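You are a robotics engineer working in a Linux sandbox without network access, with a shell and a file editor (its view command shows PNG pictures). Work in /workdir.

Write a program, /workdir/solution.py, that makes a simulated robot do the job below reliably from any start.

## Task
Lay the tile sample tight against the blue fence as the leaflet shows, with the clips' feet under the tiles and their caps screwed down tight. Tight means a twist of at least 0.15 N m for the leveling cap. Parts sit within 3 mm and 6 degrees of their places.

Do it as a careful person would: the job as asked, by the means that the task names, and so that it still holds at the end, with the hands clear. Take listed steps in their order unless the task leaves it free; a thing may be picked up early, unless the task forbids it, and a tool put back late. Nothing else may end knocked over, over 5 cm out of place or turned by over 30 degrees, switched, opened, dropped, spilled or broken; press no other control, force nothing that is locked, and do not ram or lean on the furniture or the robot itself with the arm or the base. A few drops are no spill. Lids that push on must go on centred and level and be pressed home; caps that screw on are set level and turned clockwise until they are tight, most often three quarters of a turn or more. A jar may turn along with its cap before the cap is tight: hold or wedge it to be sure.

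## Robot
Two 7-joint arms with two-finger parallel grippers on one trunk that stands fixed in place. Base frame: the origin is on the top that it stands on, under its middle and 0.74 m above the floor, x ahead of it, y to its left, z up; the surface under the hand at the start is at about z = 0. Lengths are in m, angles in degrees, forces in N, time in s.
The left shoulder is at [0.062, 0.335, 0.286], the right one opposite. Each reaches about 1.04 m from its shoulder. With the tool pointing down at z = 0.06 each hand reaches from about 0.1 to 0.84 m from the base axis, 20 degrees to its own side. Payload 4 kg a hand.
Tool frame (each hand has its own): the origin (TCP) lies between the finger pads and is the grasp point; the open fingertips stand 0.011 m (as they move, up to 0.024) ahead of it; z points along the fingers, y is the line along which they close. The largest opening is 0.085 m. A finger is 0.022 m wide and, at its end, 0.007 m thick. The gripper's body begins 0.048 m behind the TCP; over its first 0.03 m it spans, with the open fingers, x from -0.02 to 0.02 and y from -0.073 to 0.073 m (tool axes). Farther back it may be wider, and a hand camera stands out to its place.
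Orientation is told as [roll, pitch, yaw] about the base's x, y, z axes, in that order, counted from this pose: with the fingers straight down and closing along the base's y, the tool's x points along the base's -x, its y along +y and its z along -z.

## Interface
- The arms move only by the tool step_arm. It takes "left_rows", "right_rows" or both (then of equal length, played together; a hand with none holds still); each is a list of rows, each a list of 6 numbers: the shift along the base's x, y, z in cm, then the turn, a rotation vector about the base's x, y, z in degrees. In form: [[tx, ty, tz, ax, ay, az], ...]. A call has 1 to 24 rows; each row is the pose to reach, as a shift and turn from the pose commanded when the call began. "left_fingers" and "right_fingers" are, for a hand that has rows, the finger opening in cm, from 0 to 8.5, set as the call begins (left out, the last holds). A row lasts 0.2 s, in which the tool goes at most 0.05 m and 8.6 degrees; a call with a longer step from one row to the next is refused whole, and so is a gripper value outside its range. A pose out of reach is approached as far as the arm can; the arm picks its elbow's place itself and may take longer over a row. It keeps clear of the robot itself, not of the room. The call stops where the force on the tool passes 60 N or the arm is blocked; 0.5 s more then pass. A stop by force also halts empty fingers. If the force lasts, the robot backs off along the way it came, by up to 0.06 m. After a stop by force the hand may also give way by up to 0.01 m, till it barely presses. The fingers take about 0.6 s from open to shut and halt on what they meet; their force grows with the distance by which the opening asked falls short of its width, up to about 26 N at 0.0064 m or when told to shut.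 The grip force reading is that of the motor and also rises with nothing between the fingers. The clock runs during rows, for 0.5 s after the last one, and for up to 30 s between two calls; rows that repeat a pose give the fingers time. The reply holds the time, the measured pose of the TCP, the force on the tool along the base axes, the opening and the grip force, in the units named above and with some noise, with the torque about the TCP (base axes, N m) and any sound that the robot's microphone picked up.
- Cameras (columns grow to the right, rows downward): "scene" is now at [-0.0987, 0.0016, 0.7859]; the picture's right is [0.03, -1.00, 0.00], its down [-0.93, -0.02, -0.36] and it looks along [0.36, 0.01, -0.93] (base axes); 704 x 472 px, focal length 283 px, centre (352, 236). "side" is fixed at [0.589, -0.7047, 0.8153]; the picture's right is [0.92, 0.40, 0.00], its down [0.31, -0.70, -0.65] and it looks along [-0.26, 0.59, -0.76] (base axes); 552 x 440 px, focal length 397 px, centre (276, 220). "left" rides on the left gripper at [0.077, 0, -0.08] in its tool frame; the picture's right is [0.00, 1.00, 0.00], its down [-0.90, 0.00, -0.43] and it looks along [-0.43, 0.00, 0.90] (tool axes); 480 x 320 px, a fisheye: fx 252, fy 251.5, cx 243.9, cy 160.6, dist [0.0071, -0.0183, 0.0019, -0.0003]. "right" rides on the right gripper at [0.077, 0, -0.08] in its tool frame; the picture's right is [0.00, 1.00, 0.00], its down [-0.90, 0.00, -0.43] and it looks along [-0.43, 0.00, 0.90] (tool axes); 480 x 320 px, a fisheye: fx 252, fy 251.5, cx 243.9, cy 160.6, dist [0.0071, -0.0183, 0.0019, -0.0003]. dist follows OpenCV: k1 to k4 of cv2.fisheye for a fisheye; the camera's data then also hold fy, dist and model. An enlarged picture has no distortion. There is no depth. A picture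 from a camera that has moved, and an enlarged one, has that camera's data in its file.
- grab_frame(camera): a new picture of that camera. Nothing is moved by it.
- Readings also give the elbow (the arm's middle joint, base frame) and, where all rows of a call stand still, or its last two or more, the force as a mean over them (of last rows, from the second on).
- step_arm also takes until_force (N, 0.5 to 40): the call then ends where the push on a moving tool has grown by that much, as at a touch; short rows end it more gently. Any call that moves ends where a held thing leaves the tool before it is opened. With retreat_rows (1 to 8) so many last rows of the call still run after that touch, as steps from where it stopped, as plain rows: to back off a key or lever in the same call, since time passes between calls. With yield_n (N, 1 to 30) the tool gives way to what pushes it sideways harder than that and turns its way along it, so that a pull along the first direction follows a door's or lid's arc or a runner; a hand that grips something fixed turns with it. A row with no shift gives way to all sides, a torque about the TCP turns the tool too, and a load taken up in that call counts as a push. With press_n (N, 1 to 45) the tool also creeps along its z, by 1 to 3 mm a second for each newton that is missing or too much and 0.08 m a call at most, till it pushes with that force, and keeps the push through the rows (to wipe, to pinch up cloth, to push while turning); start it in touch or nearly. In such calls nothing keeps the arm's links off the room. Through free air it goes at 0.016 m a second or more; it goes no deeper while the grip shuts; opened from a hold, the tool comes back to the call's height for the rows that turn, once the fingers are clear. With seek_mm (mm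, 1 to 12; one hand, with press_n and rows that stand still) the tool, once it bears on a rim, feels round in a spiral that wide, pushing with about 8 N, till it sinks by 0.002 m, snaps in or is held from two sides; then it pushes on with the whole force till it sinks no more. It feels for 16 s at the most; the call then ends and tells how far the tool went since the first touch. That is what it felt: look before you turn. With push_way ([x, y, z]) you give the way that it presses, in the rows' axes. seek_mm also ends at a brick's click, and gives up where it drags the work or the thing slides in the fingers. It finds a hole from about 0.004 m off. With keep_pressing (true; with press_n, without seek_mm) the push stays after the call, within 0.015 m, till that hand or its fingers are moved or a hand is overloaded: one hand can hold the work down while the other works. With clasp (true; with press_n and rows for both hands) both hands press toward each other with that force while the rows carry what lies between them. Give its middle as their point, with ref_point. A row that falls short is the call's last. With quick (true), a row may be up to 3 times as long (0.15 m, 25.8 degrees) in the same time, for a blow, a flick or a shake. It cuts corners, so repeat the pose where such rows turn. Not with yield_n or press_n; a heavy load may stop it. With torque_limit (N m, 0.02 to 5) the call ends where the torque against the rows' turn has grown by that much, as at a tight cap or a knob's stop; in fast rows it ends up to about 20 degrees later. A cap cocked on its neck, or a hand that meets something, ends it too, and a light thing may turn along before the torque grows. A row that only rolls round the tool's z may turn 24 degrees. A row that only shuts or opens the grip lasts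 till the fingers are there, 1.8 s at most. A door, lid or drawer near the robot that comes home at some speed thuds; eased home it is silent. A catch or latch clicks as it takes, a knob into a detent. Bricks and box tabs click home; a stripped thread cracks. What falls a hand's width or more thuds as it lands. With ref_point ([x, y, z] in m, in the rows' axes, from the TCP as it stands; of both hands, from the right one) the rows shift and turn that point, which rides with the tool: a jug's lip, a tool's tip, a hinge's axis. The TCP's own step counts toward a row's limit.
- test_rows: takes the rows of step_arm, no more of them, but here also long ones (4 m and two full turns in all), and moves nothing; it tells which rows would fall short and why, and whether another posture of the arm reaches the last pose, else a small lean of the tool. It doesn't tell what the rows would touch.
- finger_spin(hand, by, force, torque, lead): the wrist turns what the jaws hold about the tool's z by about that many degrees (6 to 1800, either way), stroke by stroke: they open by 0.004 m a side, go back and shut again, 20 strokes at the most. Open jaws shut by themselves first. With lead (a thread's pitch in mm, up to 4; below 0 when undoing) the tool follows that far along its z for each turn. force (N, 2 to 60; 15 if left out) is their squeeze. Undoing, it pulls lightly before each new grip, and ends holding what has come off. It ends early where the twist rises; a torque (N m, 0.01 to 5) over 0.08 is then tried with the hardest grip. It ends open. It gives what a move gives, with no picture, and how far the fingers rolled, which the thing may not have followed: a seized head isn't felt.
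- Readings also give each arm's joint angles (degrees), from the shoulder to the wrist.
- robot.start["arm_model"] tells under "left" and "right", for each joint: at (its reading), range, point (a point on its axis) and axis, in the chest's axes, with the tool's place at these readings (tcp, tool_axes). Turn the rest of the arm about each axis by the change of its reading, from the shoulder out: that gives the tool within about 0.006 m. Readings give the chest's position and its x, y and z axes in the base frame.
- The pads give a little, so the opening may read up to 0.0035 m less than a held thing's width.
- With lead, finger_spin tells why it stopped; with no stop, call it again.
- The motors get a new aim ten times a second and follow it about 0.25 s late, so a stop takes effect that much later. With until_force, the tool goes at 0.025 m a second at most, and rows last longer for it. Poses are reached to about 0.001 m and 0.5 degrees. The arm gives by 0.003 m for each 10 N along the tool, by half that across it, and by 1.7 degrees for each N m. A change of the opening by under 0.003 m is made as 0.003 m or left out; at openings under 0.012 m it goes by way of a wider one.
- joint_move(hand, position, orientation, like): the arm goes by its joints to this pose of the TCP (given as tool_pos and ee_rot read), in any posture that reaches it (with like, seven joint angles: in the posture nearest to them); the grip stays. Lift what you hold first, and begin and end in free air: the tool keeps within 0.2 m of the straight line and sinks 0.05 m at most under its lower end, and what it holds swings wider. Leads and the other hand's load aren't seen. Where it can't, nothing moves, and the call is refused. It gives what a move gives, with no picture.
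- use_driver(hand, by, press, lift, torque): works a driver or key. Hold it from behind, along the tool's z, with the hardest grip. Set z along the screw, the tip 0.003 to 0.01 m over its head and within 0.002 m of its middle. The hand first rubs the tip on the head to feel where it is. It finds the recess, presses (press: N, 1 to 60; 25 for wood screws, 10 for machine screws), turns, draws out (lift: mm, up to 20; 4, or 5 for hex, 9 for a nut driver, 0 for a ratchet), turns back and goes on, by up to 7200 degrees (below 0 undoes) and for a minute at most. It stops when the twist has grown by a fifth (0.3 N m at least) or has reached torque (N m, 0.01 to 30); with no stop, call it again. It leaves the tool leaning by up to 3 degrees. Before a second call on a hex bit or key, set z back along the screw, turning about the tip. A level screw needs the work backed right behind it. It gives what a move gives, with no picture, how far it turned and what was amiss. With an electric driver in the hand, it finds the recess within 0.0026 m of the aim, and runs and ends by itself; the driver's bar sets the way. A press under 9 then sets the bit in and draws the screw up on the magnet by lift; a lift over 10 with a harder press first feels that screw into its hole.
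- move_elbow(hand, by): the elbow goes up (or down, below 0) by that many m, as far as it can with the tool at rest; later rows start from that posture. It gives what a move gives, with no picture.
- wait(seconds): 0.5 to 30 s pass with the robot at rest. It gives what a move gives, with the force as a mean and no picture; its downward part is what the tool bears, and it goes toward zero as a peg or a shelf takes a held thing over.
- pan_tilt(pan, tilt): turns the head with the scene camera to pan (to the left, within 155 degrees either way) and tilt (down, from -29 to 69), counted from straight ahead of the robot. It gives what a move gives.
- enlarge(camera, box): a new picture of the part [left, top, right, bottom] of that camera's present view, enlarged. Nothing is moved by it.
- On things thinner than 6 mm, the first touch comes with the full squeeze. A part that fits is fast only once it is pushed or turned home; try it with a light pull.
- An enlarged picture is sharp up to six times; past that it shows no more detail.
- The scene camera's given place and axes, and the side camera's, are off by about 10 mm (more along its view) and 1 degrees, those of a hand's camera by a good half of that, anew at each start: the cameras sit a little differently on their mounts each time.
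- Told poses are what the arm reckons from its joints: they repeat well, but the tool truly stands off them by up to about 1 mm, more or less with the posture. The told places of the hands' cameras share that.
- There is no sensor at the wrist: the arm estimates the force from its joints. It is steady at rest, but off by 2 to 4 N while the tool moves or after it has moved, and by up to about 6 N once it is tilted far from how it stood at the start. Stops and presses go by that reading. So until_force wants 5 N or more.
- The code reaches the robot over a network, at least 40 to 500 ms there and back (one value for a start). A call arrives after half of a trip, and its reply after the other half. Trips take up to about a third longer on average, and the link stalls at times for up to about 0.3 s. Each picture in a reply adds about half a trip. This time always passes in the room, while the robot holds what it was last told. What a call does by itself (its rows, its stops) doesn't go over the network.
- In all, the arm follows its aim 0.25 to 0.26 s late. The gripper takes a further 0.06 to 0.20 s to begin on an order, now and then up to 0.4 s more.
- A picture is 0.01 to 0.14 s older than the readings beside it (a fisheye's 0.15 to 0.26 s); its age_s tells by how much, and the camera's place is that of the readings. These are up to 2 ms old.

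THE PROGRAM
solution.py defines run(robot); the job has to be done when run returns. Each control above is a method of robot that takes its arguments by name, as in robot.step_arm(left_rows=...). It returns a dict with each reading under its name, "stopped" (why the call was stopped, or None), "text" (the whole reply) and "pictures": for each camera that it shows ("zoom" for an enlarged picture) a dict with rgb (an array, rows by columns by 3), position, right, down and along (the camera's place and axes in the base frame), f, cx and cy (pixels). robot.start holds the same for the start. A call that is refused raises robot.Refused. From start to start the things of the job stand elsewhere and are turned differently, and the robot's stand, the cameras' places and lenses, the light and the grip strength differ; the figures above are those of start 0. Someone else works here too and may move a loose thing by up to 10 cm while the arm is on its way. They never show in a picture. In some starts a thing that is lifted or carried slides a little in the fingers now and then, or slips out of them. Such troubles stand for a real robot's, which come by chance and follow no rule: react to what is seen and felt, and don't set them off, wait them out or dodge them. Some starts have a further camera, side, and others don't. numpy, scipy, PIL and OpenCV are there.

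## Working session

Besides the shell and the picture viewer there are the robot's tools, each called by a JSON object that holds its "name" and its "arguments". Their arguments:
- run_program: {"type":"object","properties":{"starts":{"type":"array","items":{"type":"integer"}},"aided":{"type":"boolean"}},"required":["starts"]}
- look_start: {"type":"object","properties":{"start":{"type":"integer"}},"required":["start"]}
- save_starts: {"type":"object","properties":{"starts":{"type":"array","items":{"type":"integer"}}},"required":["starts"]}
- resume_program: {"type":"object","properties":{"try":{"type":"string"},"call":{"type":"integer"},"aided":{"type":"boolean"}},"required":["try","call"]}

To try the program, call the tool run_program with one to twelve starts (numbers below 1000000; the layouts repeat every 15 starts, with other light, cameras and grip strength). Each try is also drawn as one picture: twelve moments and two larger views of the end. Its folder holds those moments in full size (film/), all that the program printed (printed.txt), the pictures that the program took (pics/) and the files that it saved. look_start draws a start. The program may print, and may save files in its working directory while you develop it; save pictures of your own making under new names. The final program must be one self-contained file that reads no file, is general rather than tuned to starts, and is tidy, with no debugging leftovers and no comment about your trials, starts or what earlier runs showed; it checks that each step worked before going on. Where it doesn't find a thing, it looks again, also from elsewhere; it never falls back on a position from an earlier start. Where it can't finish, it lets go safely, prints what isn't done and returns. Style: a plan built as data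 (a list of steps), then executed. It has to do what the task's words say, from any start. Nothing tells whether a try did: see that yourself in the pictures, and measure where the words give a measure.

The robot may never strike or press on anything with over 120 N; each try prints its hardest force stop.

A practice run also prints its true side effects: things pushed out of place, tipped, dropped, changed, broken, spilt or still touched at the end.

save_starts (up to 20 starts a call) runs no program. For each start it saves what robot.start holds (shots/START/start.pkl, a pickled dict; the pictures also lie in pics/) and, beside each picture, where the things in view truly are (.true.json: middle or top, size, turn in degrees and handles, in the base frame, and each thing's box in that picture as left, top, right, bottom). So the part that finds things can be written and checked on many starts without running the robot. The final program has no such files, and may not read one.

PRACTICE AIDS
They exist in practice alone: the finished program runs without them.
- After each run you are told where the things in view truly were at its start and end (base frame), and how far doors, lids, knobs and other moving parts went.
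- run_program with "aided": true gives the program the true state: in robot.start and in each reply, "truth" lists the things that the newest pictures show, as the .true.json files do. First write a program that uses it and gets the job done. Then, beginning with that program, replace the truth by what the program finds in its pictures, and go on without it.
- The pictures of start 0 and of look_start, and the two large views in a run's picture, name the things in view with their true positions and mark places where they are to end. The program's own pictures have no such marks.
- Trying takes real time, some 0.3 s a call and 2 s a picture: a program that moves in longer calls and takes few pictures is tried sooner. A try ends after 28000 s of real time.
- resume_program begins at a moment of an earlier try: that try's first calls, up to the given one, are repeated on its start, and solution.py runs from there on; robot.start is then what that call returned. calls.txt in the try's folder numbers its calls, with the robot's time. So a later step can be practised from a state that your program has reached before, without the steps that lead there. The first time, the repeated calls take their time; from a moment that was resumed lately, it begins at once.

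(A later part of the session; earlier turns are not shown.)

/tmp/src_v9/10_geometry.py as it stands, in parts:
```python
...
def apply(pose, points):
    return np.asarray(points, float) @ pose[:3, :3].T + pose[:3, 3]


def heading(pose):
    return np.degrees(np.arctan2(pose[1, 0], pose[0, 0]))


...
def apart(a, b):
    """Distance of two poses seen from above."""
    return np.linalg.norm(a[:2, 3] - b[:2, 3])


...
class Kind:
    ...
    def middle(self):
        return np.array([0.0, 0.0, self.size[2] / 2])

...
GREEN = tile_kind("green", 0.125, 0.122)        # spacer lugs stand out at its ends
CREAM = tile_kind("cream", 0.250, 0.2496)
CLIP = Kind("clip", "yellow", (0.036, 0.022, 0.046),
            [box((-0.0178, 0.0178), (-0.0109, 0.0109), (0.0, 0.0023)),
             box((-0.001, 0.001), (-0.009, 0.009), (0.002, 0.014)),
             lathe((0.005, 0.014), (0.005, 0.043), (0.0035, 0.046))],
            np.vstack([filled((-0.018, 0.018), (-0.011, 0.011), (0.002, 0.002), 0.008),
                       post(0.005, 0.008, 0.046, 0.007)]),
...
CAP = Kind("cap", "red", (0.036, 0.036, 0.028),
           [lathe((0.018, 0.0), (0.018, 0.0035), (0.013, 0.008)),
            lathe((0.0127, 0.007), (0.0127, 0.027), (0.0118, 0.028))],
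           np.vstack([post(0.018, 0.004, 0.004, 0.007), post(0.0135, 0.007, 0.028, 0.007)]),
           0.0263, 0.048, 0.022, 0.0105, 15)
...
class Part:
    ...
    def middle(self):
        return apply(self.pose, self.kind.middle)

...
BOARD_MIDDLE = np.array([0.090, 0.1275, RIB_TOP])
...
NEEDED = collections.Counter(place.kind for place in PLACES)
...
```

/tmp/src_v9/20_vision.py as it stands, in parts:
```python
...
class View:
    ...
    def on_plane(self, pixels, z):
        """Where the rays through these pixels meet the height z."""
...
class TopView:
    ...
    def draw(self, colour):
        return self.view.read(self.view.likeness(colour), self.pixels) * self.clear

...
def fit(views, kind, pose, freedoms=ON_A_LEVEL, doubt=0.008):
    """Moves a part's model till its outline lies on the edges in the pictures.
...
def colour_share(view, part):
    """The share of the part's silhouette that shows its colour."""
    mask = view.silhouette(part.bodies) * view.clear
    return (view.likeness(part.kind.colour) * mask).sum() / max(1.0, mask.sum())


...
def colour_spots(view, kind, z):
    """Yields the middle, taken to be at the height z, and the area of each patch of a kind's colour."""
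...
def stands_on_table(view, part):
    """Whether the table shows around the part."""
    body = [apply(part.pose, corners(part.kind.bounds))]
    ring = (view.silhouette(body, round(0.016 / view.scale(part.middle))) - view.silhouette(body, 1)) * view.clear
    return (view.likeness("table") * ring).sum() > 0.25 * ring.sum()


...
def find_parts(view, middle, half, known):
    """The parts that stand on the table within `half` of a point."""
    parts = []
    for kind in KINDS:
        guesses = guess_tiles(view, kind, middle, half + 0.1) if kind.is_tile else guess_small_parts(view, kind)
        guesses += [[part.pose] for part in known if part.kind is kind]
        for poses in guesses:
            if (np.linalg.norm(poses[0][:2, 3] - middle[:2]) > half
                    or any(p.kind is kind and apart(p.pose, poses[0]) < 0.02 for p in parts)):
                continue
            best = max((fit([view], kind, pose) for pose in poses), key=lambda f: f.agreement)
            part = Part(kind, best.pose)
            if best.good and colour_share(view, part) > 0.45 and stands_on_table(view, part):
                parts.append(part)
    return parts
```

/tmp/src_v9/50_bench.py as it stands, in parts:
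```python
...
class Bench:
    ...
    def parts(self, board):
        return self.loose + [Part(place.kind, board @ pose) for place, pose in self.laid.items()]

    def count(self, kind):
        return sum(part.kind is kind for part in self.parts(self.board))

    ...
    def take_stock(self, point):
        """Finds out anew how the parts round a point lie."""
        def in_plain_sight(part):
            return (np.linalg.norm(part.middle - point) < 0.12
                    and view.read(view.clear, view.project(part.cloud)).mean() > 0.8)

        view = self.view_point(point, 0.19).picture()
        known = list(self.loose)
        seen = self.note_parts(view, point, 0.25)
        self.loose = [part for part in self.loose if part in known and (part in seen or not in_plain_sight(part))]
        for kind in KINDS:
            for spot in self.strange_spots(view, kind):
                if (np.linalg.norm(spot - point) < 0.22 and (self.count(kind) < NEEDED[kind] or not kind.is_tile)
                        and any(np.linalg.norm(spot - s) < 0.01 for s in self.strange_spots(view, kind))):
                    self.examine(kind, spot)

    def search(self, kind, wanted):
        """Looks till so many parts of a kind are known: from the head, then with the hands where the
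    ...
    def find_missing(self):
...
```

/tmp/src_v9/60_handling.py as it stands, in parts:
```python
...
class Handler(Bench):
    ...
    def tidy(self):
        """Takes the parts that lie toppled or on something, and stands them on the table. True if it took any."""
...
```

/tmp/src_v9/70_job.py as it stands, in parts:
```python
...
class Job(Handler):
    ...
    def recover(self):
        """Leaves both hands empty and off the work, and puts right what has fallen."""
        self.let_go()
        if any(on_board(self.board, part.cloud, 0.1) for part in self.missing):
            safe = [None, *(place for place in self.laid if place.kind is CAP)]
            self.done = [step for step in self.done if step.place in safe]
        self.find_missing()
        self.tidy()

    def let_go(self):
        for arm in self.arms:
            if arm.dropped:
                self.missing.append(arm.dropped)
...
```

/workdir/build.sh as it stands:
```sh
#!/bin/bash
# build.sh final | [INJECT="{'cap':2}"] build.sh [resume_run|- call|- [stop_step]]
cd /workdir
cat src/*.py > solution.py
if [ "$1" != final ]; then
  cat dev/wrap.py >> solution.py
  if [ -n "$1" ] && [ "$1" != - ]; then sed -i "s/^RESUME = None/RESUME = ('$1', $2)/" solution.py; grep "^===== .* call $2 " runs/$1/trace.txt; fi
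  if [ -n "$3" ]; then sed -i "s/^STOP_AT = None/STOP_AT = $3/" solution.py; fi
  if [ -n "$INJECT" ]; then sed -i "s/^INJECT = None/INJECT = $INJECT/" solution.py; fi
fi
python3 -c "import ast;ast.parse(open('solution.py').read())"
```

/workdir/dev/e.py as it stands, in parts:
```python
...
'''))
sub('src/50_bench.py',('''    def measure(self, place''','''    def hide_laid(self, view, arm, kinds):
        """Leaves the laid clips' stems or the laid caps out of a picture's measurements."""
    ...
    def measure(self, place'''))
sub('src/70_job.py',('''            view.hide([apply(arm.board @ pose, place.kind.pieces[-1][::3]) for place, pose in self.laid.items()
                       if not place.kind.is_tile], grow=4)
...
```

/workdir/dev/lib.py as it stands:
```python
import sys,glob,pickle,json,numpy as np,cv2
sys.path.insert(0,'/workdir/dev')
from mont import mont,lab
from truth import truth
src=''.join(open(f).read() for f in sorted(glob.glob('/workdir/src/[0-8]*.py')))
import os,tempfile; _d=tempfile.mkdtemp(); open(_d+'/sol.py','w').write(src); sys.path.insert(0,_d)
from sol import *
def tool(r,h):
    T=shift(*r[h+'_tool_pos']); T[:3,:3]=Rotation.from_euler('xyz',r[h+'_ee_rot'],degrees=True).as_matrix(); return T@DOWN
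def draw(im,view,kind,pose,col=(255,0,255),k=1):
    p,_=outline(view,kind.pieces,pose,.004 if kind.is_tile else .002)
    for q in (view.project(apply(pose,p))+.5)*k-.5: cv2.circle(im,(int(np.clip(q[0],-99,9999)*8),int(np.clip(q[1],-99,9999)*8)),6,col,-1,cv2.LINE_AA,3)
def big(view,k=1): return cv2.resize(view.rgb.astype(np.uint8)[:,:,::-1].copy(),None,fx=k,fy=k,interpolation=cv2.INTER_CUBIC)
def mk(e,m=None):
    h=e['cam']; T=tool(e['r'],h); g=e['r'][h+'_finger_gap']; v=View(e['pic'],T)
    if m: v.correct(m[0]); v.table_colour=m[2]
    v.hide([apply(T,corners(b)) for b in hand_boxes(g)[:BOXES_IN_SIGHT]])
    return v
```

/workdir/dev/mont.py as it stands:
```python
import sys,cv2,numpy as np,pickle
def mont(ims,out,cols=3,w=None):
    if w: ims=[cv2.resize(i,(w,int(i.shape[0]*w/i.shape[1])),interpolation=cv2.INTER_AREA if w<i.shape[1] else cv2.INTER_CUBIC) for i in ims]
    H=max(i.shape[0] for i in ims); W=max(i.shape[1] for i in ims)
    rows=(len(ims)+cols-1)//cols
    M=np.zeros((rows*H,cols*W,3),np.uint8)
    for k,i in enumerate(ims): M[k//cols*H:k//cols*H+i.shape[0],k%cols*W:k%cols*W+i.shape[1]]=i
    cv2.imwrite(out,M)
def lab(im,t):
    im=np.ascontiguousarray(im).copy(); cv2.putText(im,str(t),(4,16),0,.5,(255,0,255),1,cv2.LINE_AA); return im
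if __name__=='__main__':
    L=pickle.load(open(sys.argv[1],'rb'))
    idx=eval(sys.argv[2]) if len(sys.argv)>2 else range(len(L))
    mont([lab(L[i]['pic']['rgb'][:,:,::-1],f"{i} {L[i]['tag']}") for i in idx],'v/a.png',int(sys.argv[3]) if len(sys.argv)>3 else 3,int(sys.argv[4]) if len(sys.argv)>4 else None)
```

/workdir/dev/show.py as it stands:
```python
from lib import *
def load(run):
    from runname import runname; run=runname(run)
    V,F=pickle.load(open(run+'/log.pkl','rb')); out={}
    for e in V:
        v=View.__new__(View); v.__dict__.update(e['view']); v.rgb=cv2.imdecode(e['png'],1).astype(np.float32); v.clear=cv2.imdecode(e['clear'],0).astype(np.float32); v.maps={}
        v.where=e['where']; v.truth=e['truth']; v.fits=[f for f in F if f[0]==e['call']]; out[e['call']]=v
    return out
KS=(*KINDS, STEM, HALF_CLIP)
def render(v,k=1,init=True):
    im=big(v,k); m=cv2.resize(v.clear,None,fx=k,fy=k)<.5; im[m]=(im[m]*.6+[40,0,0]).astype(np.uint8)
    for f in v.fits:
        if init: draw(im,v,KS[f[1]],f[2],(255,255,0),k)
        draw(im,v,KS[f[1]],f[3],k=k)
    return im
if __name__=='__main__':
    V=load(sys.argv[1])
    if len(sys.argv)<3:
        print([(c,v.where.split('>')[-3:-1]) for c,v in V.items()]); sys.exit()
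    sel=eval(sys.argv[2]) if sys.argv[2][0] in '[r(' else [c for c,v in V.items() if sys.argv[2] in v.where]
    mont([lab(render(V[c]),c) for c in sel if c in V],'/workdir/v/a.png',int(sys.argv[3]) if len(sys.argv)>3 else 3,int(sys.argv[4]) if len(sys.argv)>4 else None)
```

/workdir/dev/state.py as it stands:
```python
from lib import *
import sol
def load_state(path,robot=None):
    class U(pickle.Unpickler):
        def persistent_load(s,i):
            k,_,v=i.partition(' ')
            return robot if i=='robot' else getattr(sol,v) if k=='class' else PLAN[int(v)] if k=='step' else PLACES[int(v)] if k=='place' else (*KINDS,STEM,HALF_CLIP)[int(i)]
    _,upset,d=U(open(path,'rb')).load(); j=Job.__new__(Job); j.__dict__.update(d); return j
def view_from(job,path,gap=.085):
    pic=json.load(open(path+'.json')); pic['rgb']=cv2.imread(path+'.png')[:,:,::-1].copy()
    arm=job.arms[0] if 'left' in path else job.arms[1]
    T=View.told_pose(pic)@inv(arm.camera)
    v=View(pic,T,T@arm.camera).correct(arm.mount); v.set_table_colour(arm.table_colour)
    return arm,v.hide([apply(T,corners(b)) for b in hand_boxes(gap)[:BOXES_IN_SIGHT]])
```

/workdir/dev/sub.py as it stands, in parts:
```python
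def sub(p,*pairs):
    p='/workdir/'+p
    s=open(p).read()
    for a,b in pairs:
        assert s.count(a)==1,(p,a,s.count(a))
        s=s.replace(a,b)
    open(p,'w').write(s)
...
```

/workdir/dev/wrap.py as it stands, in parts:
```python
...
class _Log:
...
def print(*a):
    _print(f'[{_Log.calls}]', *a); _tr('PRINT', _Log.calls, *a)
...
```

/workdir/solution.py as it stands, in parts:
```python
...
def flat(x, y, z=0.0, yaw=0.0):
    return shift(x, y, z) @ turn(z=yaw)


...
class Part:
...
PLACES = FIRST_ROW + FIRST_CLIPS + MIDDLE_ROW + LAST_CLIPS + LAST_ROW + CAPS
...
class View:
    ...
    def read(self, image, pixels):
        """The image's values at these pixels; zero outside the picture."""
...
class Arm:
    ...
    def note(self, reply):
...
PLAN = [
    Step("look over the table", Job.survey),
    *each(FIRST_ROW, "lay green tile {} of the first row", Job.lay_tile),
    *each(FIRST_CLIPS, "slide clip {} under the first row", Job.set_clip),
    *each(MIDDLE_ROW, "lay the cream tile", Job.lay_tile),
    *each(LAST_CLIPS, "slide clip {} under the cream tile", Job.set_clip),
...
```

```bash
cd /workdir && python3 - <<'E'
import sys; sys.path.insert(0,'dev')
from mont import mont,lab
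import cv2
names='347_left 349_left 355_left 365_left 373_left 375_left 382_left 390_left 397_left 399_left 407_left 419_left'.split()
mont([lab(cv2.imread(f'runs/060_start310/pics/{n}.png'),n) for n in names],'v/a.png',3)
E
sed -n 268,345p runs/060_start310/calls.txt | tr '\n' ';'
```

```text
268 412.5 s step_arm;269 413.6 s step_arm;270 414.8 s step_arm;271 417.1 s step_arm;272 418.2 s step_arm;273 419.6 s step_arm;274 419.8 s test_rows;275 420.9 s step_arm;276 421.0 s enlarge;277 421.9 s test_rows;278 424.7 s step_arm;279 424.9 s grab_frame;280 427.5 s step_arm;281 427.6 s enlarge;282 430.4 s step_arm;283 431.7 s step_arm;284 433.4 s step_arm;285 433.8 s test_rows;286 436.1 s step_arm;287 436.2 s enlarge;288 437.8 s step_arm;289 439.5 s step_arm;290 440.3 s step_arm;291 441.4 s step_arm;292 442.6 s step_arm;293 445.0 s step_arm;294 446.2 s step_arm;295 447.7 s step_arm;296 447.9 s test_rows;297 450.3 s step_arm;298 450.5 s enlarge;299 452.3 s test_rows;300 457.8 s step_arm;301 463.3 s step_arm;302 465.7 s step_arm;303 467.4 s move_elbow;304 467.6 s test_rows;305 470.8 s step_arm;306 471.0 s grab_frame;307 473.7 s step_arm;308 473.8 s grab_frame;309 475.1 s step_arm;310 476.9 s step_arm;311 478.6 s step_arm;312 479.2 s test_rows;313 481.0 s step_arm;314 481.1 s grab_frame;315 482.8 s step_arm;316 483.8 s step_arm;317 485.3 s step_arm;318 486.2 s step_arm;319 487.3 s step_arm;320 488.8 s step_arm;321 489.6 s test_rows;322 491.9 s step_arm;323 492.0 s grab_frame;324 493.6 s step_arm;325 494.7 s step_arm;326 497.2 s step_arm;327 498.2 s step_arm;328 499.9 s step_arm;329 500.2 s test_rows;330 501.2 s step_arm;331 501.4 s grab_frame;332 504.2 s step_arm;333 504.3 s grab_frame;334 505.7 s step_arm;335 507.4 s step_arm;336 509.1 s step_arm;337 509.6 s test_rows;338 511.9 s step_arm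;339 512.0 s grab_frame;340 513.6 s step_arm;341 515.0 s step_arm;342 515.9 s step_arm;343 517.0 s step_arm;344 518.5 s step_arm;345 519.3 s test_rows;
```

View /workdir/v/a.png

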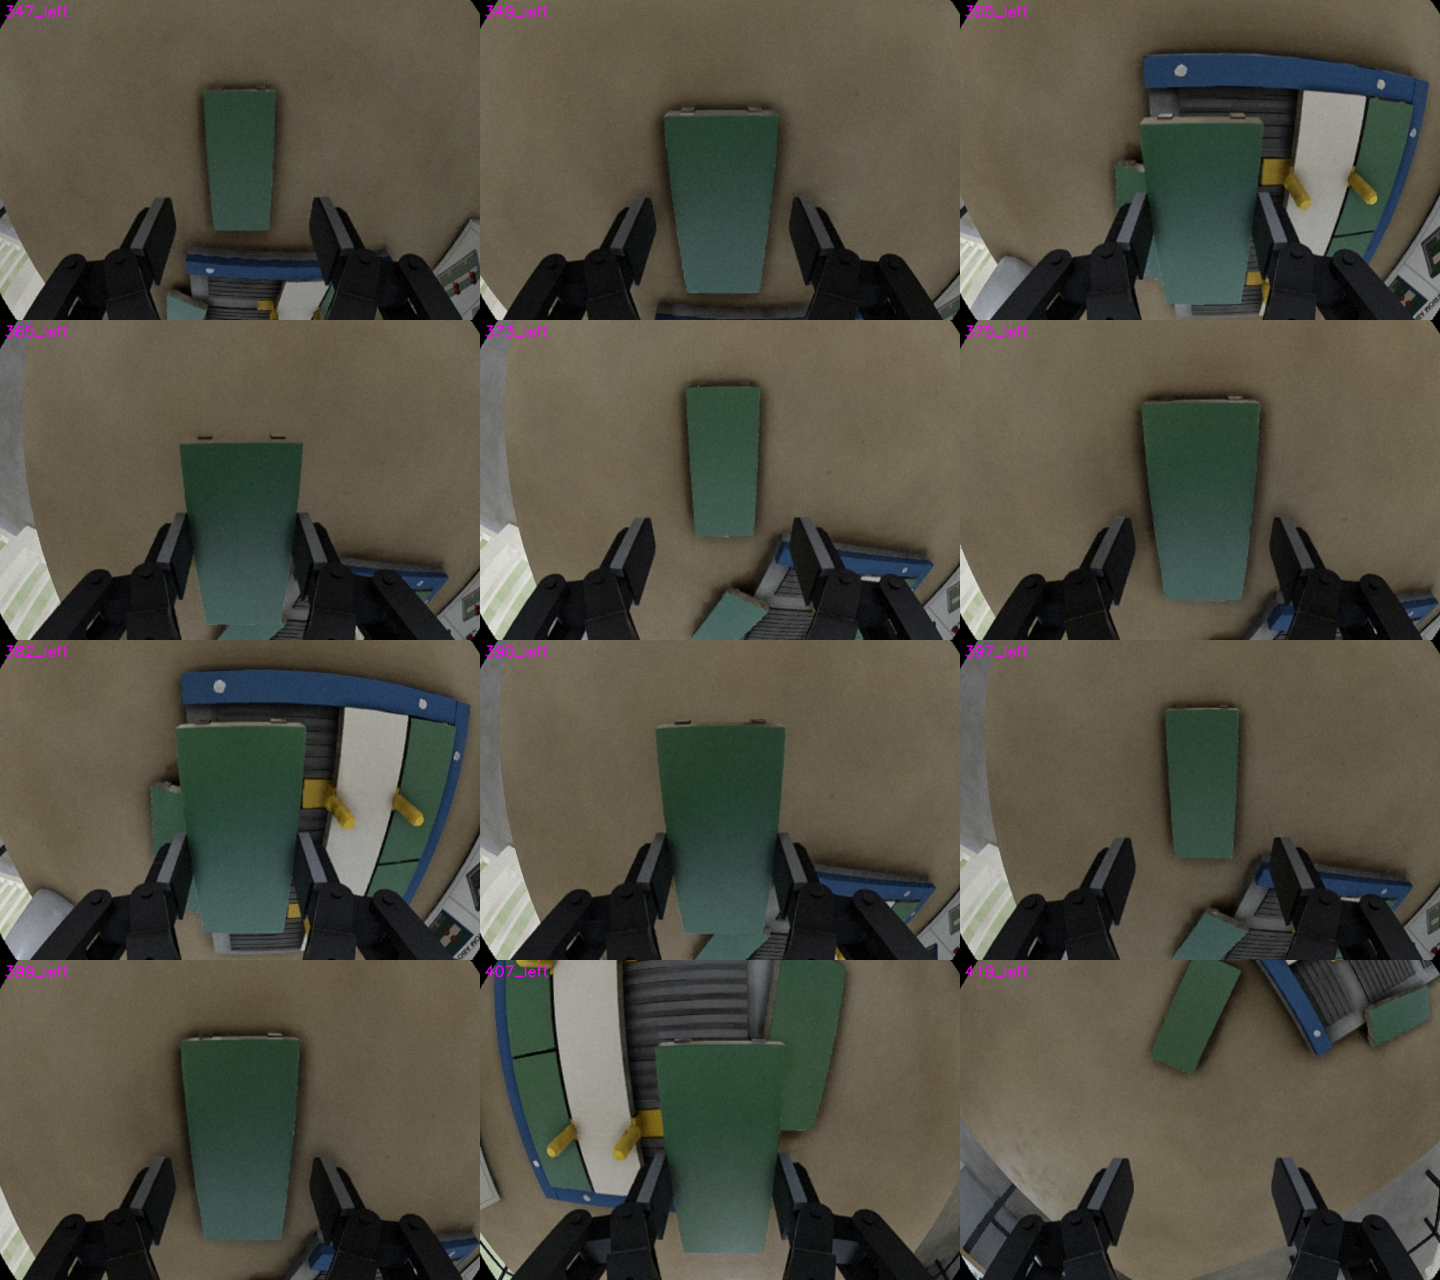

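```bash
cd /workdir && python3 - <<'E'
import sys; sys.path.insert(0,'dev')
from mont import mont,lab
import cv2
names='126_left 128_left 139_left 143_left 146_left 148_left 157_left 160_left 164_left 167_left 170_left 172_left'.split()
mont([lab(cv2.imread(f'runs/060_start310/pics/{n}.png'),n) for n in names],'v/a.png',3)
E
sed -n 95,165p runs/060_start310/calls.txt | tr '\n' ';'
```

```text
95 165.0 s step_arm;96 166.1 s step_arm;97 167.6 s step_arm;98 167.8 s test_rows;99 171.2 s step_arm;100 171.4 s grab_frame;101 171.8 s test_rows;102 174.2 s step_arm;103 174.4 s grab_frame;104 176.7 s step_arm;105 176.9 s grab_frame;106 178.2 s step_arm;107 180.0 s step_arm;108 181.6 s step_arm;109 182.2 s test_rows;110 184.2 s step_arm;111 185.2 s step_arm;112 186.3 s step_arm;113 186.5 s test_rows;114 188.0 s step_arm;115 188.1 s grab_frame;116 189.3 s test_rows;117 192.2 s step_arm;118 192.3 s grab_frame;119 192.8 s test_rows;120 195.4 s step_arm;121 195.6 s grab_frame;122 198.3 s step_arm;123 198.4 s grab_frame;124 199.8 s step_arm;125 201.6 s step_arm;126 203.1 s step_arm;127 204.2 s step_arm;128 205.2 s step_arm;129 205.5 s test_rows;130 206.9 s step_arm;131 207.1 s grab_frame;132 208.4 s test_rows;133 209.7 s step_arm;134 209.8 s grab_frame;135 210.1 s test_rows;136 215.5 s step_arm;137 215.7 s grab_frame;138 215.9 s test_rows;139 218.0 s step_arm;140 218.1 s grab_frame;141 220.0 s test_rows;142 221.6 s step_arm;143 221.8 s grab_frame;144 224.5 s step_arm;145 224.6 s grab_frame;146 226.0 s step_arm;147 227.8 s step_arm;148 229.4 s step_arm;149 230.0 s test_rows;150 233.3 s step_arm;151 233.4 s grab_frame;152 235.0 s step_arm;153 236.0 s step_arm;154 237.9 s step_arm;155 238.7 s step_arm;156 240.1 s step_arm;157 241.2 s step_arm;158 242.6 s step_arm;159 242.8 s test_rows;160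 247.1 s step_arm;161 248.3 s step_arm;162 250.8 s step_arm;163 251.9 s step_arm;164 253.3 s step_arm;165 253.5 s test_rows;
```

View /workdir/v/a.png

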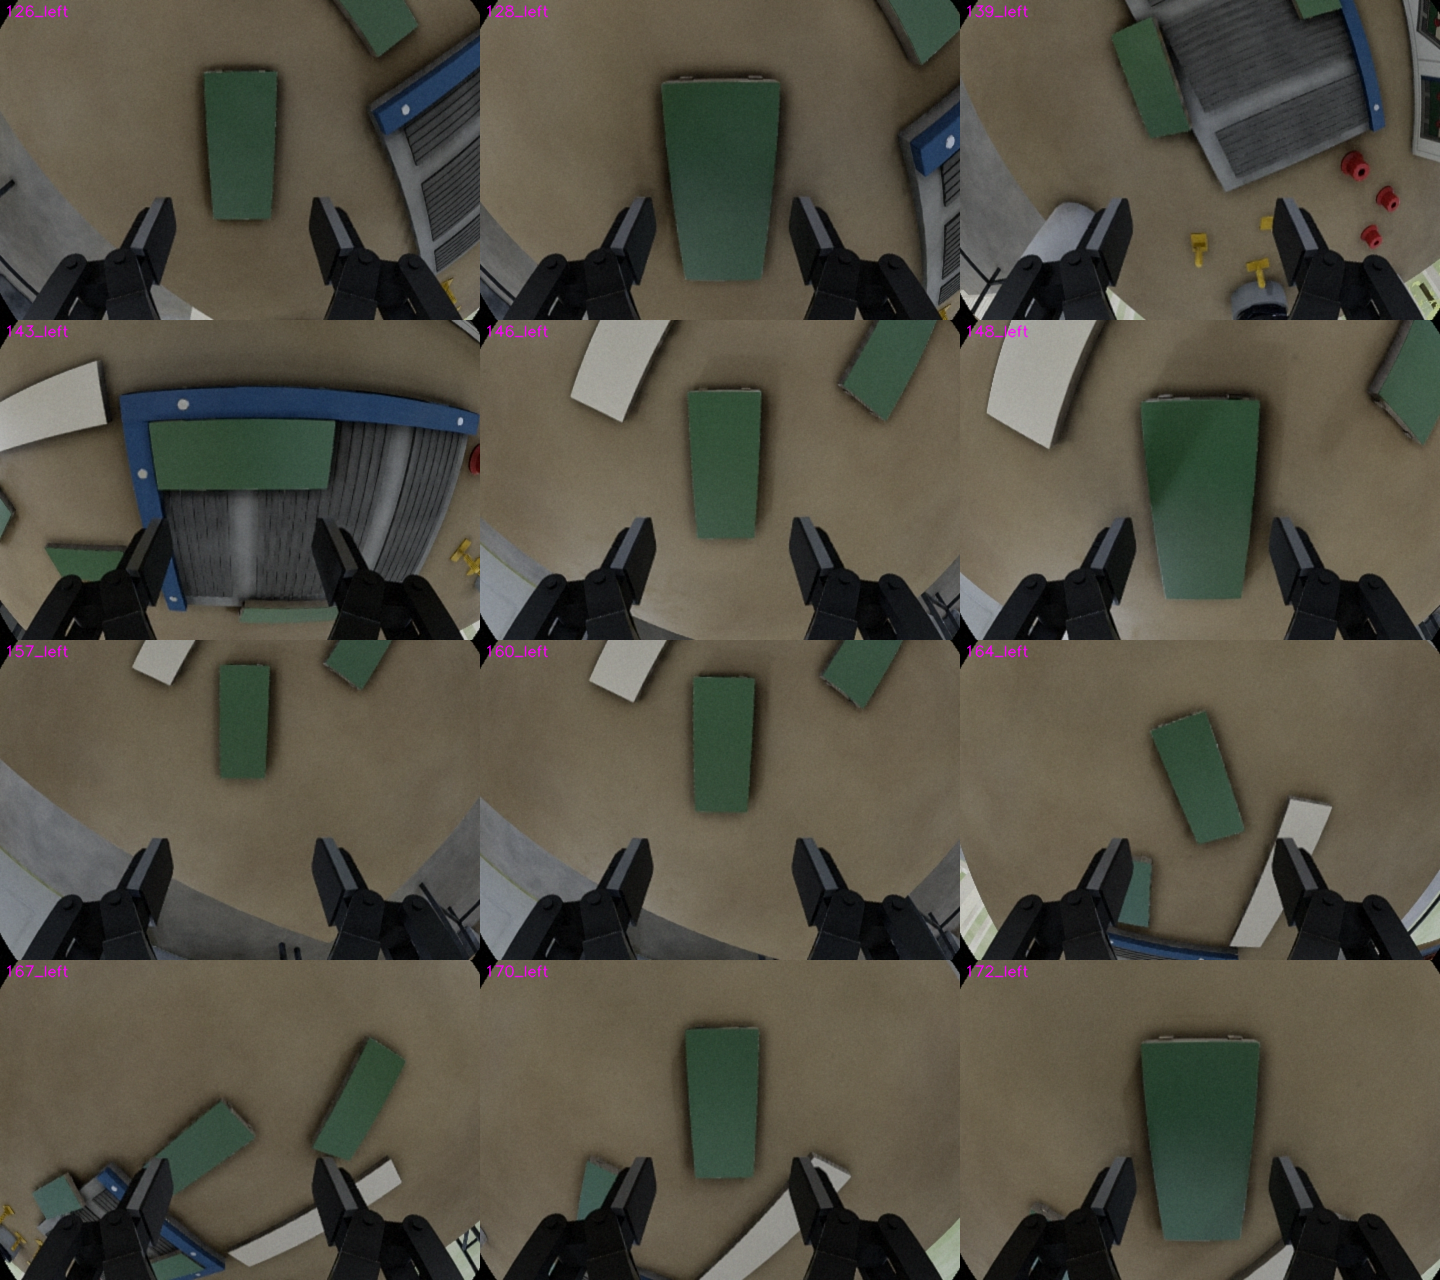

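```bash
cd /workdir && ./build.sh - - 3
```

```text
(no output)
```

{"name": "run_program", "arguments": {"starts": [310], "aided": true}}

```text
start 310: the program ran to its end; ended at 226 s after 135 calls; force stops 0; side effects: none; picture: runs/061_start310/film.png
truly, at the start (base frame, m): short green floor tile middle [0.359, 0.449, 0.005], turned -170.0 degrees; short green floor tile middle [0.529, 0.578, 0.005], turned 101.0 degrees; short green floor tile middle [0.511, 0.395, 0.005], turned 50.0 degrees; short green floor tile middle [0.665, 0.477, 0.005], turned -101.0 degrees; long cream floor tile middle [0.667, 0.311, 0.005], turned 49.0 degrees; leveling clip middle [0.104, 0.15, 0.023], turned -67.0 degrees; leveling clip middle [0.171, 0.064, 0.023], turned -161.0 degrees; leveling clip middle [0.084, 0.044, 0.023], turned 36.0 degrees; leveling clip middle [0.037, -0.118, 0.023], turned 42.0 degrees; leveling cap middle [0.293, -0.001, 0.014], turned -162.0 degrees; leveling cap middle [0.268, -0.102, 0.014], turned 161.0 degrees; leveling cap middle [0.195, -0.126, 0.014], turned -143.0 degrees; leveling cap middle [0.112, -0.263, 0.014], turned 33.0 degrees; tile leaflet middle [0.575, -0.061, 0.133], turned -145.0 degrees
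truly, at the end (base frame, m): short green floor tile middle [0.359, 0.449, 0.005], turned -170.0 degrees; short green floor tile middle [0.478, 0.177, 0.02], turned -135.0 degrees; short green floor tile middle [0.39, 0.089, 0.02], turned 45.0 degrees; short green floor tile middle [0.665, 0.477, 0.005], turned -101.0 degrees; long cream floor tile middle [0.667, 0.311, 0.005], turned 49.0 degrees; leveling clip middle [0.104, 0.15, 0.023], turned -67.0 degrees; leveling clip middle [0.171, 0.064, 0.023], turned -161.0 degrees; leveling clip middle [0.084, 0.044, 0.023], turned 36.0 degrees; leveling clip middle [0.037, -0.118, 0.023], turned 42.0 degrees; leveling cap middle [0.293, -0.001, 0.014], turned -162.0 degrees; leveling cap middle [0.268, -0.102, 0.014], turned 161.0 degrees; leveling cap middle [0.195, -0.126, 0.014], turned -143.0 degrees; leveling cap middle [0.112, -0.263, 0.014], turned 33.0 degrees; tile leaflet middle [0.575, -0.061, 0.133], turned -145.0 degrees; shirt leaflet middle [0.609, -0.819, 0.133], turned 135.0 degrees
calls 135 sim 226.2 real 189 MB 220
```

```bash
cd /workdir && ls runs/061_start310/*.pkl; cat > dev/t310.py <<'E'
from state import *
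import glob,re
f=sorted(glob.glob('runs/061_start310/state_*.pkl'),key=lambda f:int(re.search(r'state_(\d+)',f)[1]))[1]
j=load_state(f)
show=lambda ps:[(p.middle[:2].round(3).tolist(),round(heading(p.pose))) for p in ps if p.kind is GREEN]
print(show(j.loose))
for n in ('087','089','123','126','128','139'):
    arm,v=view_from(j,f'runs/060_start310/pics/{n}_left',.068)
    mid=v.on_plane([240,160],0)
    if n=='123': j.loose=[p for p in j.loose if np.linalg.norm(p.middle[:2]-[.529,.578])>.02 ]
    print(n,'tool',v.carrier[:3,3].round(3),'found',show(find_parts(v,v.carrier[:3,3],.25,j.loose)))
    if n=='139': print([(p.round(3),round(a/np.prod(GREEN.size[:2]),2)) for p,a in colour_spots(v,GREEN,.02)])
mont([lab(cv2.imread(f'runs/060_start310/pics/{n}.png'),n) for n in '087_left 089_left 098_left 123_left 126_left 082_scene'.split()],'v/a.png',3)
E
python3 dev/t310.py
```

```text
runs/061_start310/log.pkl
runs/061_start310/state_0.pkl
runs/061_start310/state_101.pkl
runs/061_start310/state_135.pkl
runs/061_start310/state_68.pkl
[([0.511, 0.393], 140), ([0.36, 0.448], 100), ([0.665, 0.476], 169), ([0.53, 0.576], 11)]
087 tool [0.531 0.575 0.101] found [([0.528, 0.577], 11), ([0.36, 0.449], 100), ([0.51, 0.395], 140)]
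089 tool [0.528 0.577 0.033] found [([0.528, 0.577], 11)]
123 tool [0.462 0.191 0.1  ] found []
126 tool [0.359 0.449 0.101] found [([0.358, 0.45], 100), ([0.513, 0.345], 50)]
128 tool [0.358 0.449 0.033] found [([0.357, 0.449], 100)]
139 tool [0.277 0.206 0.19 ] found []
[(array([0.436, 0.14 , 0.02 ]), np.float64(0.13)), (array([ 0.532, -0.023,  0.02 ]), np.float64(0.08)), (array([0.303, 0.271, 0.02 ]), np.float64(0.86)), (array([ 0.435, -0.08 ,  0.02 ]), np.float64(0.14)), (array([ 0.402, -0.103,  0.02 ]), np.float64(0.0)), (array([ 0.395, -0.114,  0.02 ]), np.float64(0.02)), (array([ 0.156, -0.499,  0.02 ]), np.float64(0.03))]
```

View /workdir/v/a.png

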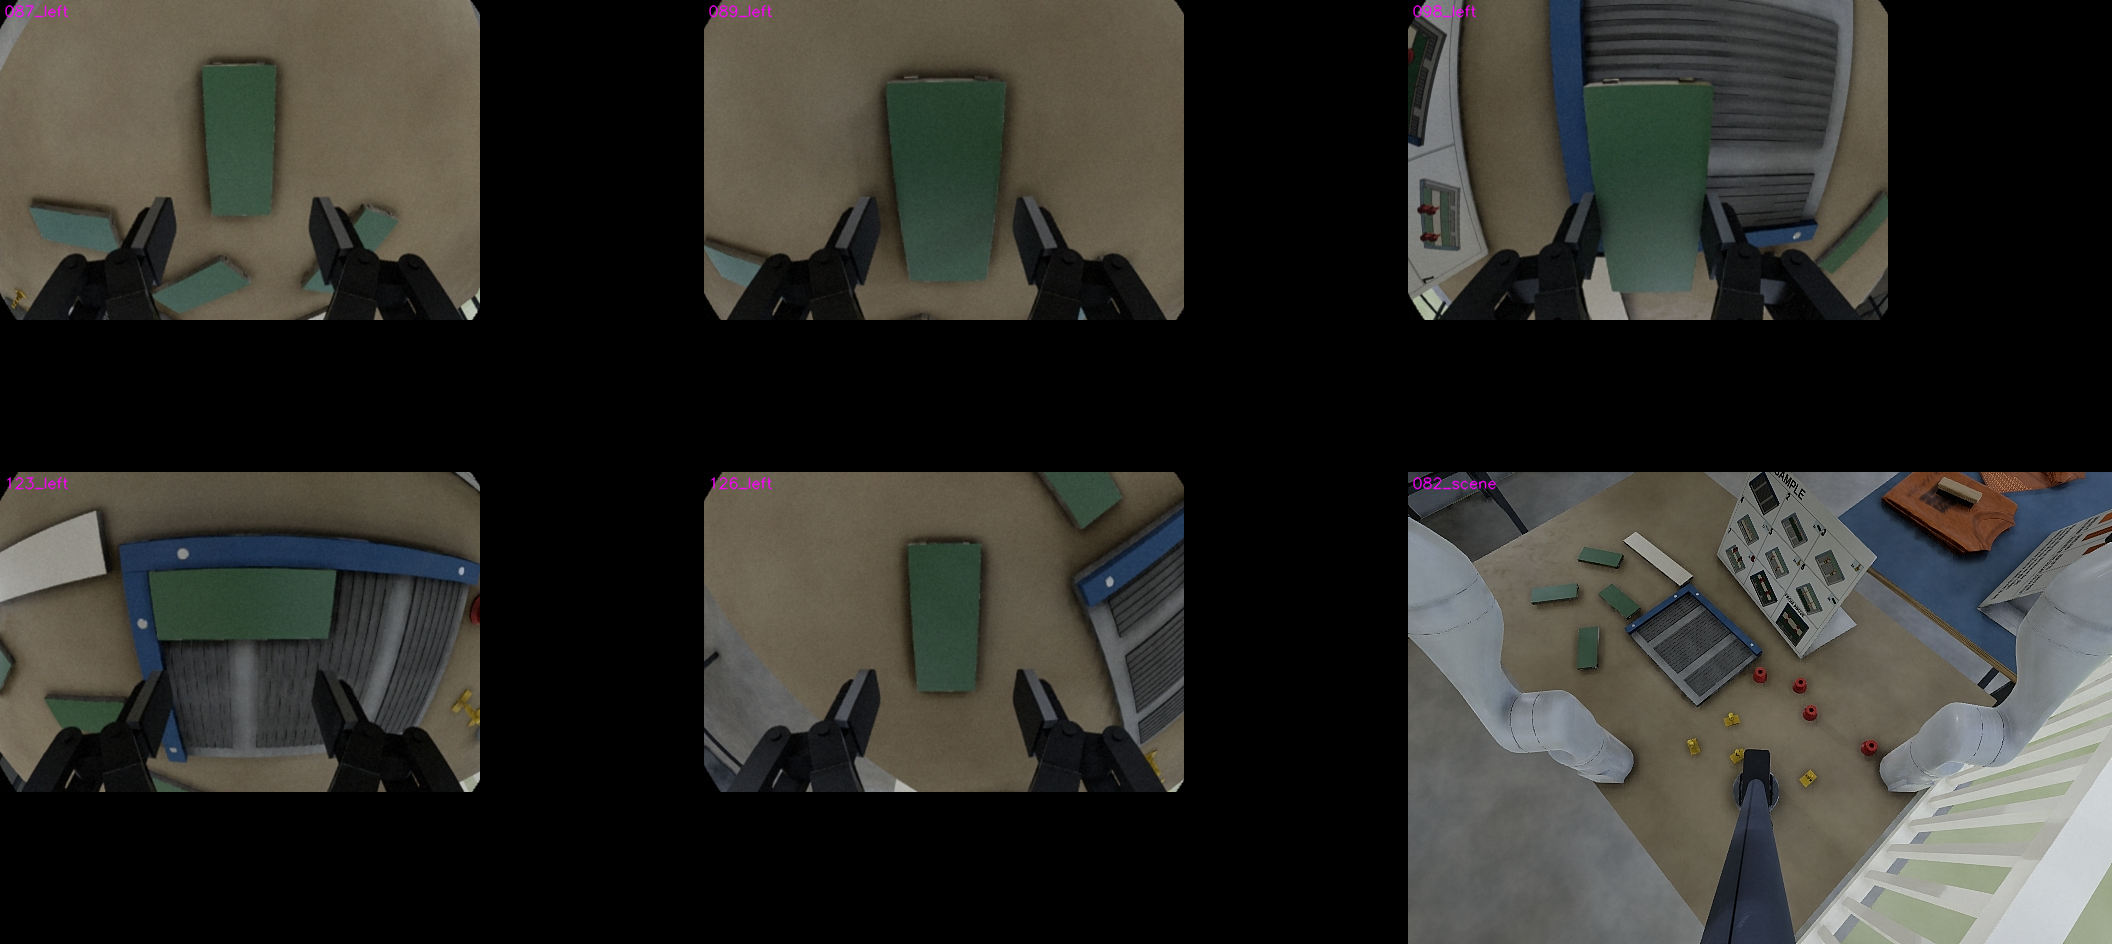

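```bash
cd /workdir && cat > dev/t310b.py <<'E'
from state import *
j=load_state('runs/061_start310/state_68.pkl')
arm,v=view_from(j,f'runs/060_start310/pics/126_left',.068)
for p in find_parts(v,v.carrier[:3,3],.25,j.loose):
    f=fit([v],p.kind,p.pose); print(p.kind.name,p.middle.round(3),round(f.agreement,2),round(f.in_sight,2),round(colour_share(v,p),2))
im=big(v,2)
for p in find_parts(v,v.carrier[:3,3],.25,j.loose): draw(im,v,p.kind,p.pose,k=2)
cv2.imwrite('v/a.png',im)
E
python3 dev/t310b.py; cat > dev/phantoms.py <<'E'
# in_sight of right and false tile fits in logged looks
from show import *
import glob,collections
KN={'short green floor tile':GREEN,'long cream floor tile':CREAM,'leveling clip':CLIP,'leveling cap':CAP}
st=collections.defaultdict(list)
for d in sorted(glob.glob('runs/0[45]*_start*/log.pkl')):
    try: V,F=pickle.load(open(d,'rb'))
    except Exception as e: continue
    W={e['call']:e for e in V}
    for c,k,p0,p1,ag,si,a,kw in F:
        e=W.get(c)
        if not e or not e['truth'] or k>3: continue
        w=e['where']; w='overview' if 'overview' in w else 'look' if 'look' in w else 'stock' if w.split('>')[-3:].count('take_stock') and 'examine' not in w else None
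        if not w: continue
        kind=KS[k]; m=apply(p1,kind.middle)
        err=min([np.linalg.norm((t['centre']-m)[:2]) for t in e['truth'] if KN.get(t['name']) is kind],default=9)
        st[w,kind.name,'ok' if err<.015 else 'false' if err<.12 else 'far'].append((si,ag))
for k in sorted(st): a=np.array(st[k]); print(k,len(a),np.percentile(a[:,0],[0,5,25,50,75,95,100]).round(2),'agree',np.percentile(a[:,1],[5,50,95]).round(2))
E
python3 dev/phantoms.py
```

```text
green tile [0.358 0.45  0.005] 0.94 1.0 0.95
green tile [0.513 0.345 0.005] 0.67 0.43 0.68
('look', 'cap', 'false') 2 [0.59 0.6  0.64 0.7  0.75 0.79 0.8 ] agree [0.61 0.62 0.63]
('look', 'cap', 'ok') 386 [0.41 0.5  0.99 1.   1.   1.   1.  ] agree [0.73 0.94 1.  ]
('look', 'clip', 'ok') 762 [0.4  0.74 1.   1.   1.   1.   1.  ] agree [0.74 0.95 0.99]
('look', 'cream tile', 'ok') 72 [0.42 0.46 0.65 1.   1.   1.   1.  ] agree [0.98 1.   1.  ]
('look', 'green tile', 'false') 12 [0.41 0.41 0.45 0.54 0.57 0.85 1.  ] agree [0.62 0.72 0.92]
('look', 'green tile', 'ok') 259 [0.41 0.58 1.   1.   1.   1.   1.  ] agree [0.88 0.99 1.  ]
('overview', 'cap', 'false') 17 [1. 1. 1. 1. 1. 1. 1.] agree [1. 1. 1.]
('overview', 'cap', 'ok') 172 [0.41 1.   1.   1.   1.   1.   1.  ] agree [0.88 1.   1.  ]
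('overview', 'clip', 'ok') 395 [1. 1. 1. 1. 1. 1. 1.] agree [0.62 0.84 1.  ]
('overview', 'cream tile', 'ok') 49 [0.73 0.95 1.   1.   1.   1.   1.  ] agree [0.71 1.   1.  ]
('overview', 'green tile', 'false') 3 [1. 1. 1. 1. 1. 1. 1.] agree [0.68 0.71 0.75]
('overview', 'green tile', 'ok') 167 [1. 1. 1. 1. 1. 1. 1.] agree [0.77 0.99 1.  ]
('stock', 'cap', 'false') 15 [0.43 0.44 1.   1.   1.   1.   1.  ] agree [0.65 0.78 1.  ]
('stock', 'cap', 'ok') 186 [0.41 0.54 1.   1.   1.   1.   1.  ] agree [0.83 0.99 1.  ]
('stock', 'clip', 'false') 2 [0.41 0.41 0.41 0.41 0.42 0.42 0.42] agree [0.7  0.71 0.73]
('stock', 'clip', 'ok') 246 [0.46 0.94 1.   1.   1.   1.   1.  ] agree [0.64 0.95 1.  ]
('stock', 'cream tile', 'false') 1 [0.98 0.98 0.98 0.98 0.98 0.98 0.98] agree [0.69 0.69 0.69]
('stock', 'cream tile', 'ok') 28 [0.43 0.5  0.7  0.79 0.91 1.   1.  ] agree [0.63 0.98 1.  ]
('stock', 'green tile', 'false') 9 [0.45 0.52 0.64 0.87 1.   1.   1.  ] agree [0.65 0.77 0.91]
('stock', 'green tile', 'ok') 149 [0.41 0.54 0.75 1.   1.   1.   1.  ] agree [0.62 0.87 1.  ]
```

View /workdir/v/a.png

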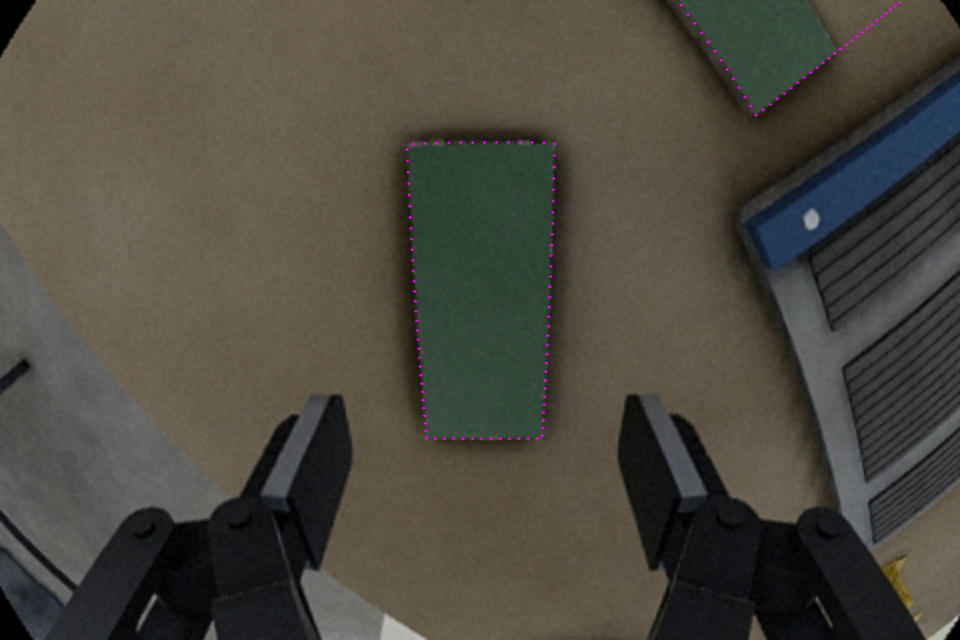

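```bash
cd /workdir && python3 - <<'E'
import sys; sys.path.insert(0,'dev')
from sub import sub
sub('src/20_vision.py',('''            if best.good and colour_share(view, part) > 0.45 and stands_on_table(view, part):
                parts.append(part)
''','''            # A corner alone doesn't tell which way a tile lies.
            sure = best.in_sight > 0.65 or not kind.is_tile or any(apart(p.pose, part.pose) < 0.02 for p in known)
            if best.good and sure and colour_share(view, part) > 0.45 and stands_on_table(view, part):
                parts.append(part)
'''))
sub('src/50_bench.py',('''(self.count(kind) < NEEDED[kind] or not kind.is_tile)''','''(kind is not CREAM or not self.count(CREAM))'''))
sub('src/70_job.py',('''        """Leaves both hands empty and off the work, and puts right what has fallen."""
''','''        """Leaves both hands empty and off the work, and puts right what has fallen or is in the way."""
'''),('''        self.find_missing()
        self.tidy()
''','''        self.find_missing()
        if self.laid:
            with contextlib.suppress(Setback):
                self.take_stock(apply(self.board, BOARD_MIDDLE))
        self.tidy()
'''))
E
python3 dev/t310.py 2>&1 | head -7; grep -n "def take_stock" -A20 src/50_bench.py
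```

```text
[([0.511, 0.393], 140), ([0.36, 0.448], 100), ([0.665, 0.476], 169), ([0.53, 0.576], 11)]
087 tool [0.531 0.575 0.101] found [([0.528, 0.577], 11), ([0.36, 0.449], 100), ([0.51, 0.395], 140)]
089 tool [0.528 0.577 0.033] found [([0.528, 0.577], 11)]
123 tool [0.462 0.191 0.1  ] found []
126 tool [0.359 0.449 0.101] found [([0.358, 0.45], 100)]
128 tool [0.358 0.449 0.033] found [([0.357, 0.449], 100)]
139 tool [0.277 0.206 0.19 ] found []
270:    def take_stock(self, point):
271-        """Finds out anew how the parts round a point lie."""
272-        def in_plain_sight(part):
273-            return (np.linalg.norm(part.middle - point) < 0.12
274-                    and view.read(view.clear, view.project(part.cloud)).mean() > 0.8)
275-
276-        view = self.view_point(point, 0.19).picture()
277-        known = list(self.loose)
278-        seen = self.note_parts(view, point, 0.25)
279-        self.loose = [part for part in self.loose if part in known and (part in seen or not in_plain_sight(part))]
280-        for kind in KINDS:
281-            for spot in self.strange_spots(view, kind):
282-                if (np.linalg.norm(spot - point) < 0.22 and (kind is not CREAM or not self.count(CREAM))
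283-                        and any(np.linalg.norm(spot - s) < 0.01 for s in self.strange_spots(view, kind))):
284-                    self.examine(kind, spot)
285-
286-    def search(self, kind, wanted):
287-        """Looks till so many parts of a kind are known: from the head, then with the hands where the
288-        head sees that colour and where it sees least."""
289-        middle, patch = apply(self.board, BOARD_MIDDLE), filled((-0.07, 0.07), (-0.07, 0.07), (0, 0), 0.02)
290-        grid = [spot for spot in middle * [1, 1, 0] + filled((-0.6, 0.6), (-0.6, 0.6), (0, 0), 0.15)
```

```bash
cd /workdir && python3 - <<'E'
import sys; sys.path.insert(0,'dev')
from sub import sub
sub('src/70_job.py',('''        self.find_missing()
        if self.laid:
            with contextlib.suppress(Setback):
                self.take_stock(apply(self.board, BOARD_MIDDLE))
        self.tidy()
''','''        if self.laid and not self.missing:
            with contextlib.suppress(Setback):
                self.take_stock(apply(self.board, BOARD_MIDDLE))
        self.find_missing()
        self.tidy()
'''))
E
sed -n 120,175p dev/wrap.py; cp /tmp/solution_v9.py solution.py
```

```text
            if Posture(arm.side, p).is_smooth() and ob.room(p, arm.gap + .012, arm.load, -1) > .004: arm.glide(goal); break
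        load, arm.load = arm.load, None
        _tr('INJECT', _Log.calls, load.kind.name, k, len(path)); arm.fingers(arm.gap + .012); arm.load = load; arm.fingers(0)
    _follow0(arm, path, gap)
Arm.follow = _follow
_give0 = give_up
def give_up(job, reason):
    print(traceback.format_exc()); _give0(job, reason)
_print = print
def print(*a):
    _print(f'[{_Log.calls}]', *a); _tr('PRINT', _Log.calls, *a)
_run0 = run
def run(robot):
    _Log.f = open('trace.txt', 'w'); _Log.t0 = time.time(); spy = Spy(robot); _Log.lenses = list(robot.start.get('pictures', {}).values())
    _Log.upset = False; _Log.drops = collections.Counter(); _Log.rng = np.random.default_rng(int(abs(robot.start['left_tool_pos'][0]) * 1e4))
    if RESUME:
        class U(pickle.Unpickler):
            def persistent_load(s, i):
                k, _, v = i.partition(' ')
                return spy if i == 'robot' else globals()[v] if k == 'class' else PLAN[int(v)] if k == 'step' else PLACES[int(v)] if k == 'place' else (*KINDS, STEM, HALF_CLIP)[int(i)]
        _Log.calls, _Log.upset, d = U(open(f'/workdir/runs/{RESUME[0]}/state_{RESUME[1]}.pkl', 'rb')).load()
        _Log.lenses += [a.lens for a in d['arms']]
        Job.__init__ = lambda job, r: job.__dict__.update(d); [a.__dict__.setdefault("time", 0) for a in d["arms"]]
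    try: _run0(spy)
    except SystemExit: pass
    except Exception: print(traceback.format_exc())
    finally:
        _flush(); _print('calls', _Log.calls, 'sim', _Log.t, 'real', round(time.time() - _Log.t0), 'MB', __import__('resource').getrusage(0).ru_maxrss // 1024)
```

```bash
cd /workdir && ./build.sh 061_start310 135 10 && python3 - <<'E'
s=open('solution.py').read()
s=s.replace('''        _Log.lenses += [a.lens for a in d['arms']]
''','''        _Log.lenses += [a.lens for a in d['arms']]
        for a in d['arms']: a.note(robot.start); a.aim = a.pose; a.parked = False
        d['done'] = PLAN[:8]; d['laid'] = {p: p.pose for p in PLACES[:7]}
        d['loose'] = [p for p in d['loose'] if p.kind is CAP] + [Part(GREEN, flat(.511, .395, 0, 140)), Part(GREEN, flat(.7, .5, 0, 50))]
''')
open('solution.py','w').write(s)
E
```

```text
===== step 3 slide clip 1 under the first row call 135 t 226 real 189
```

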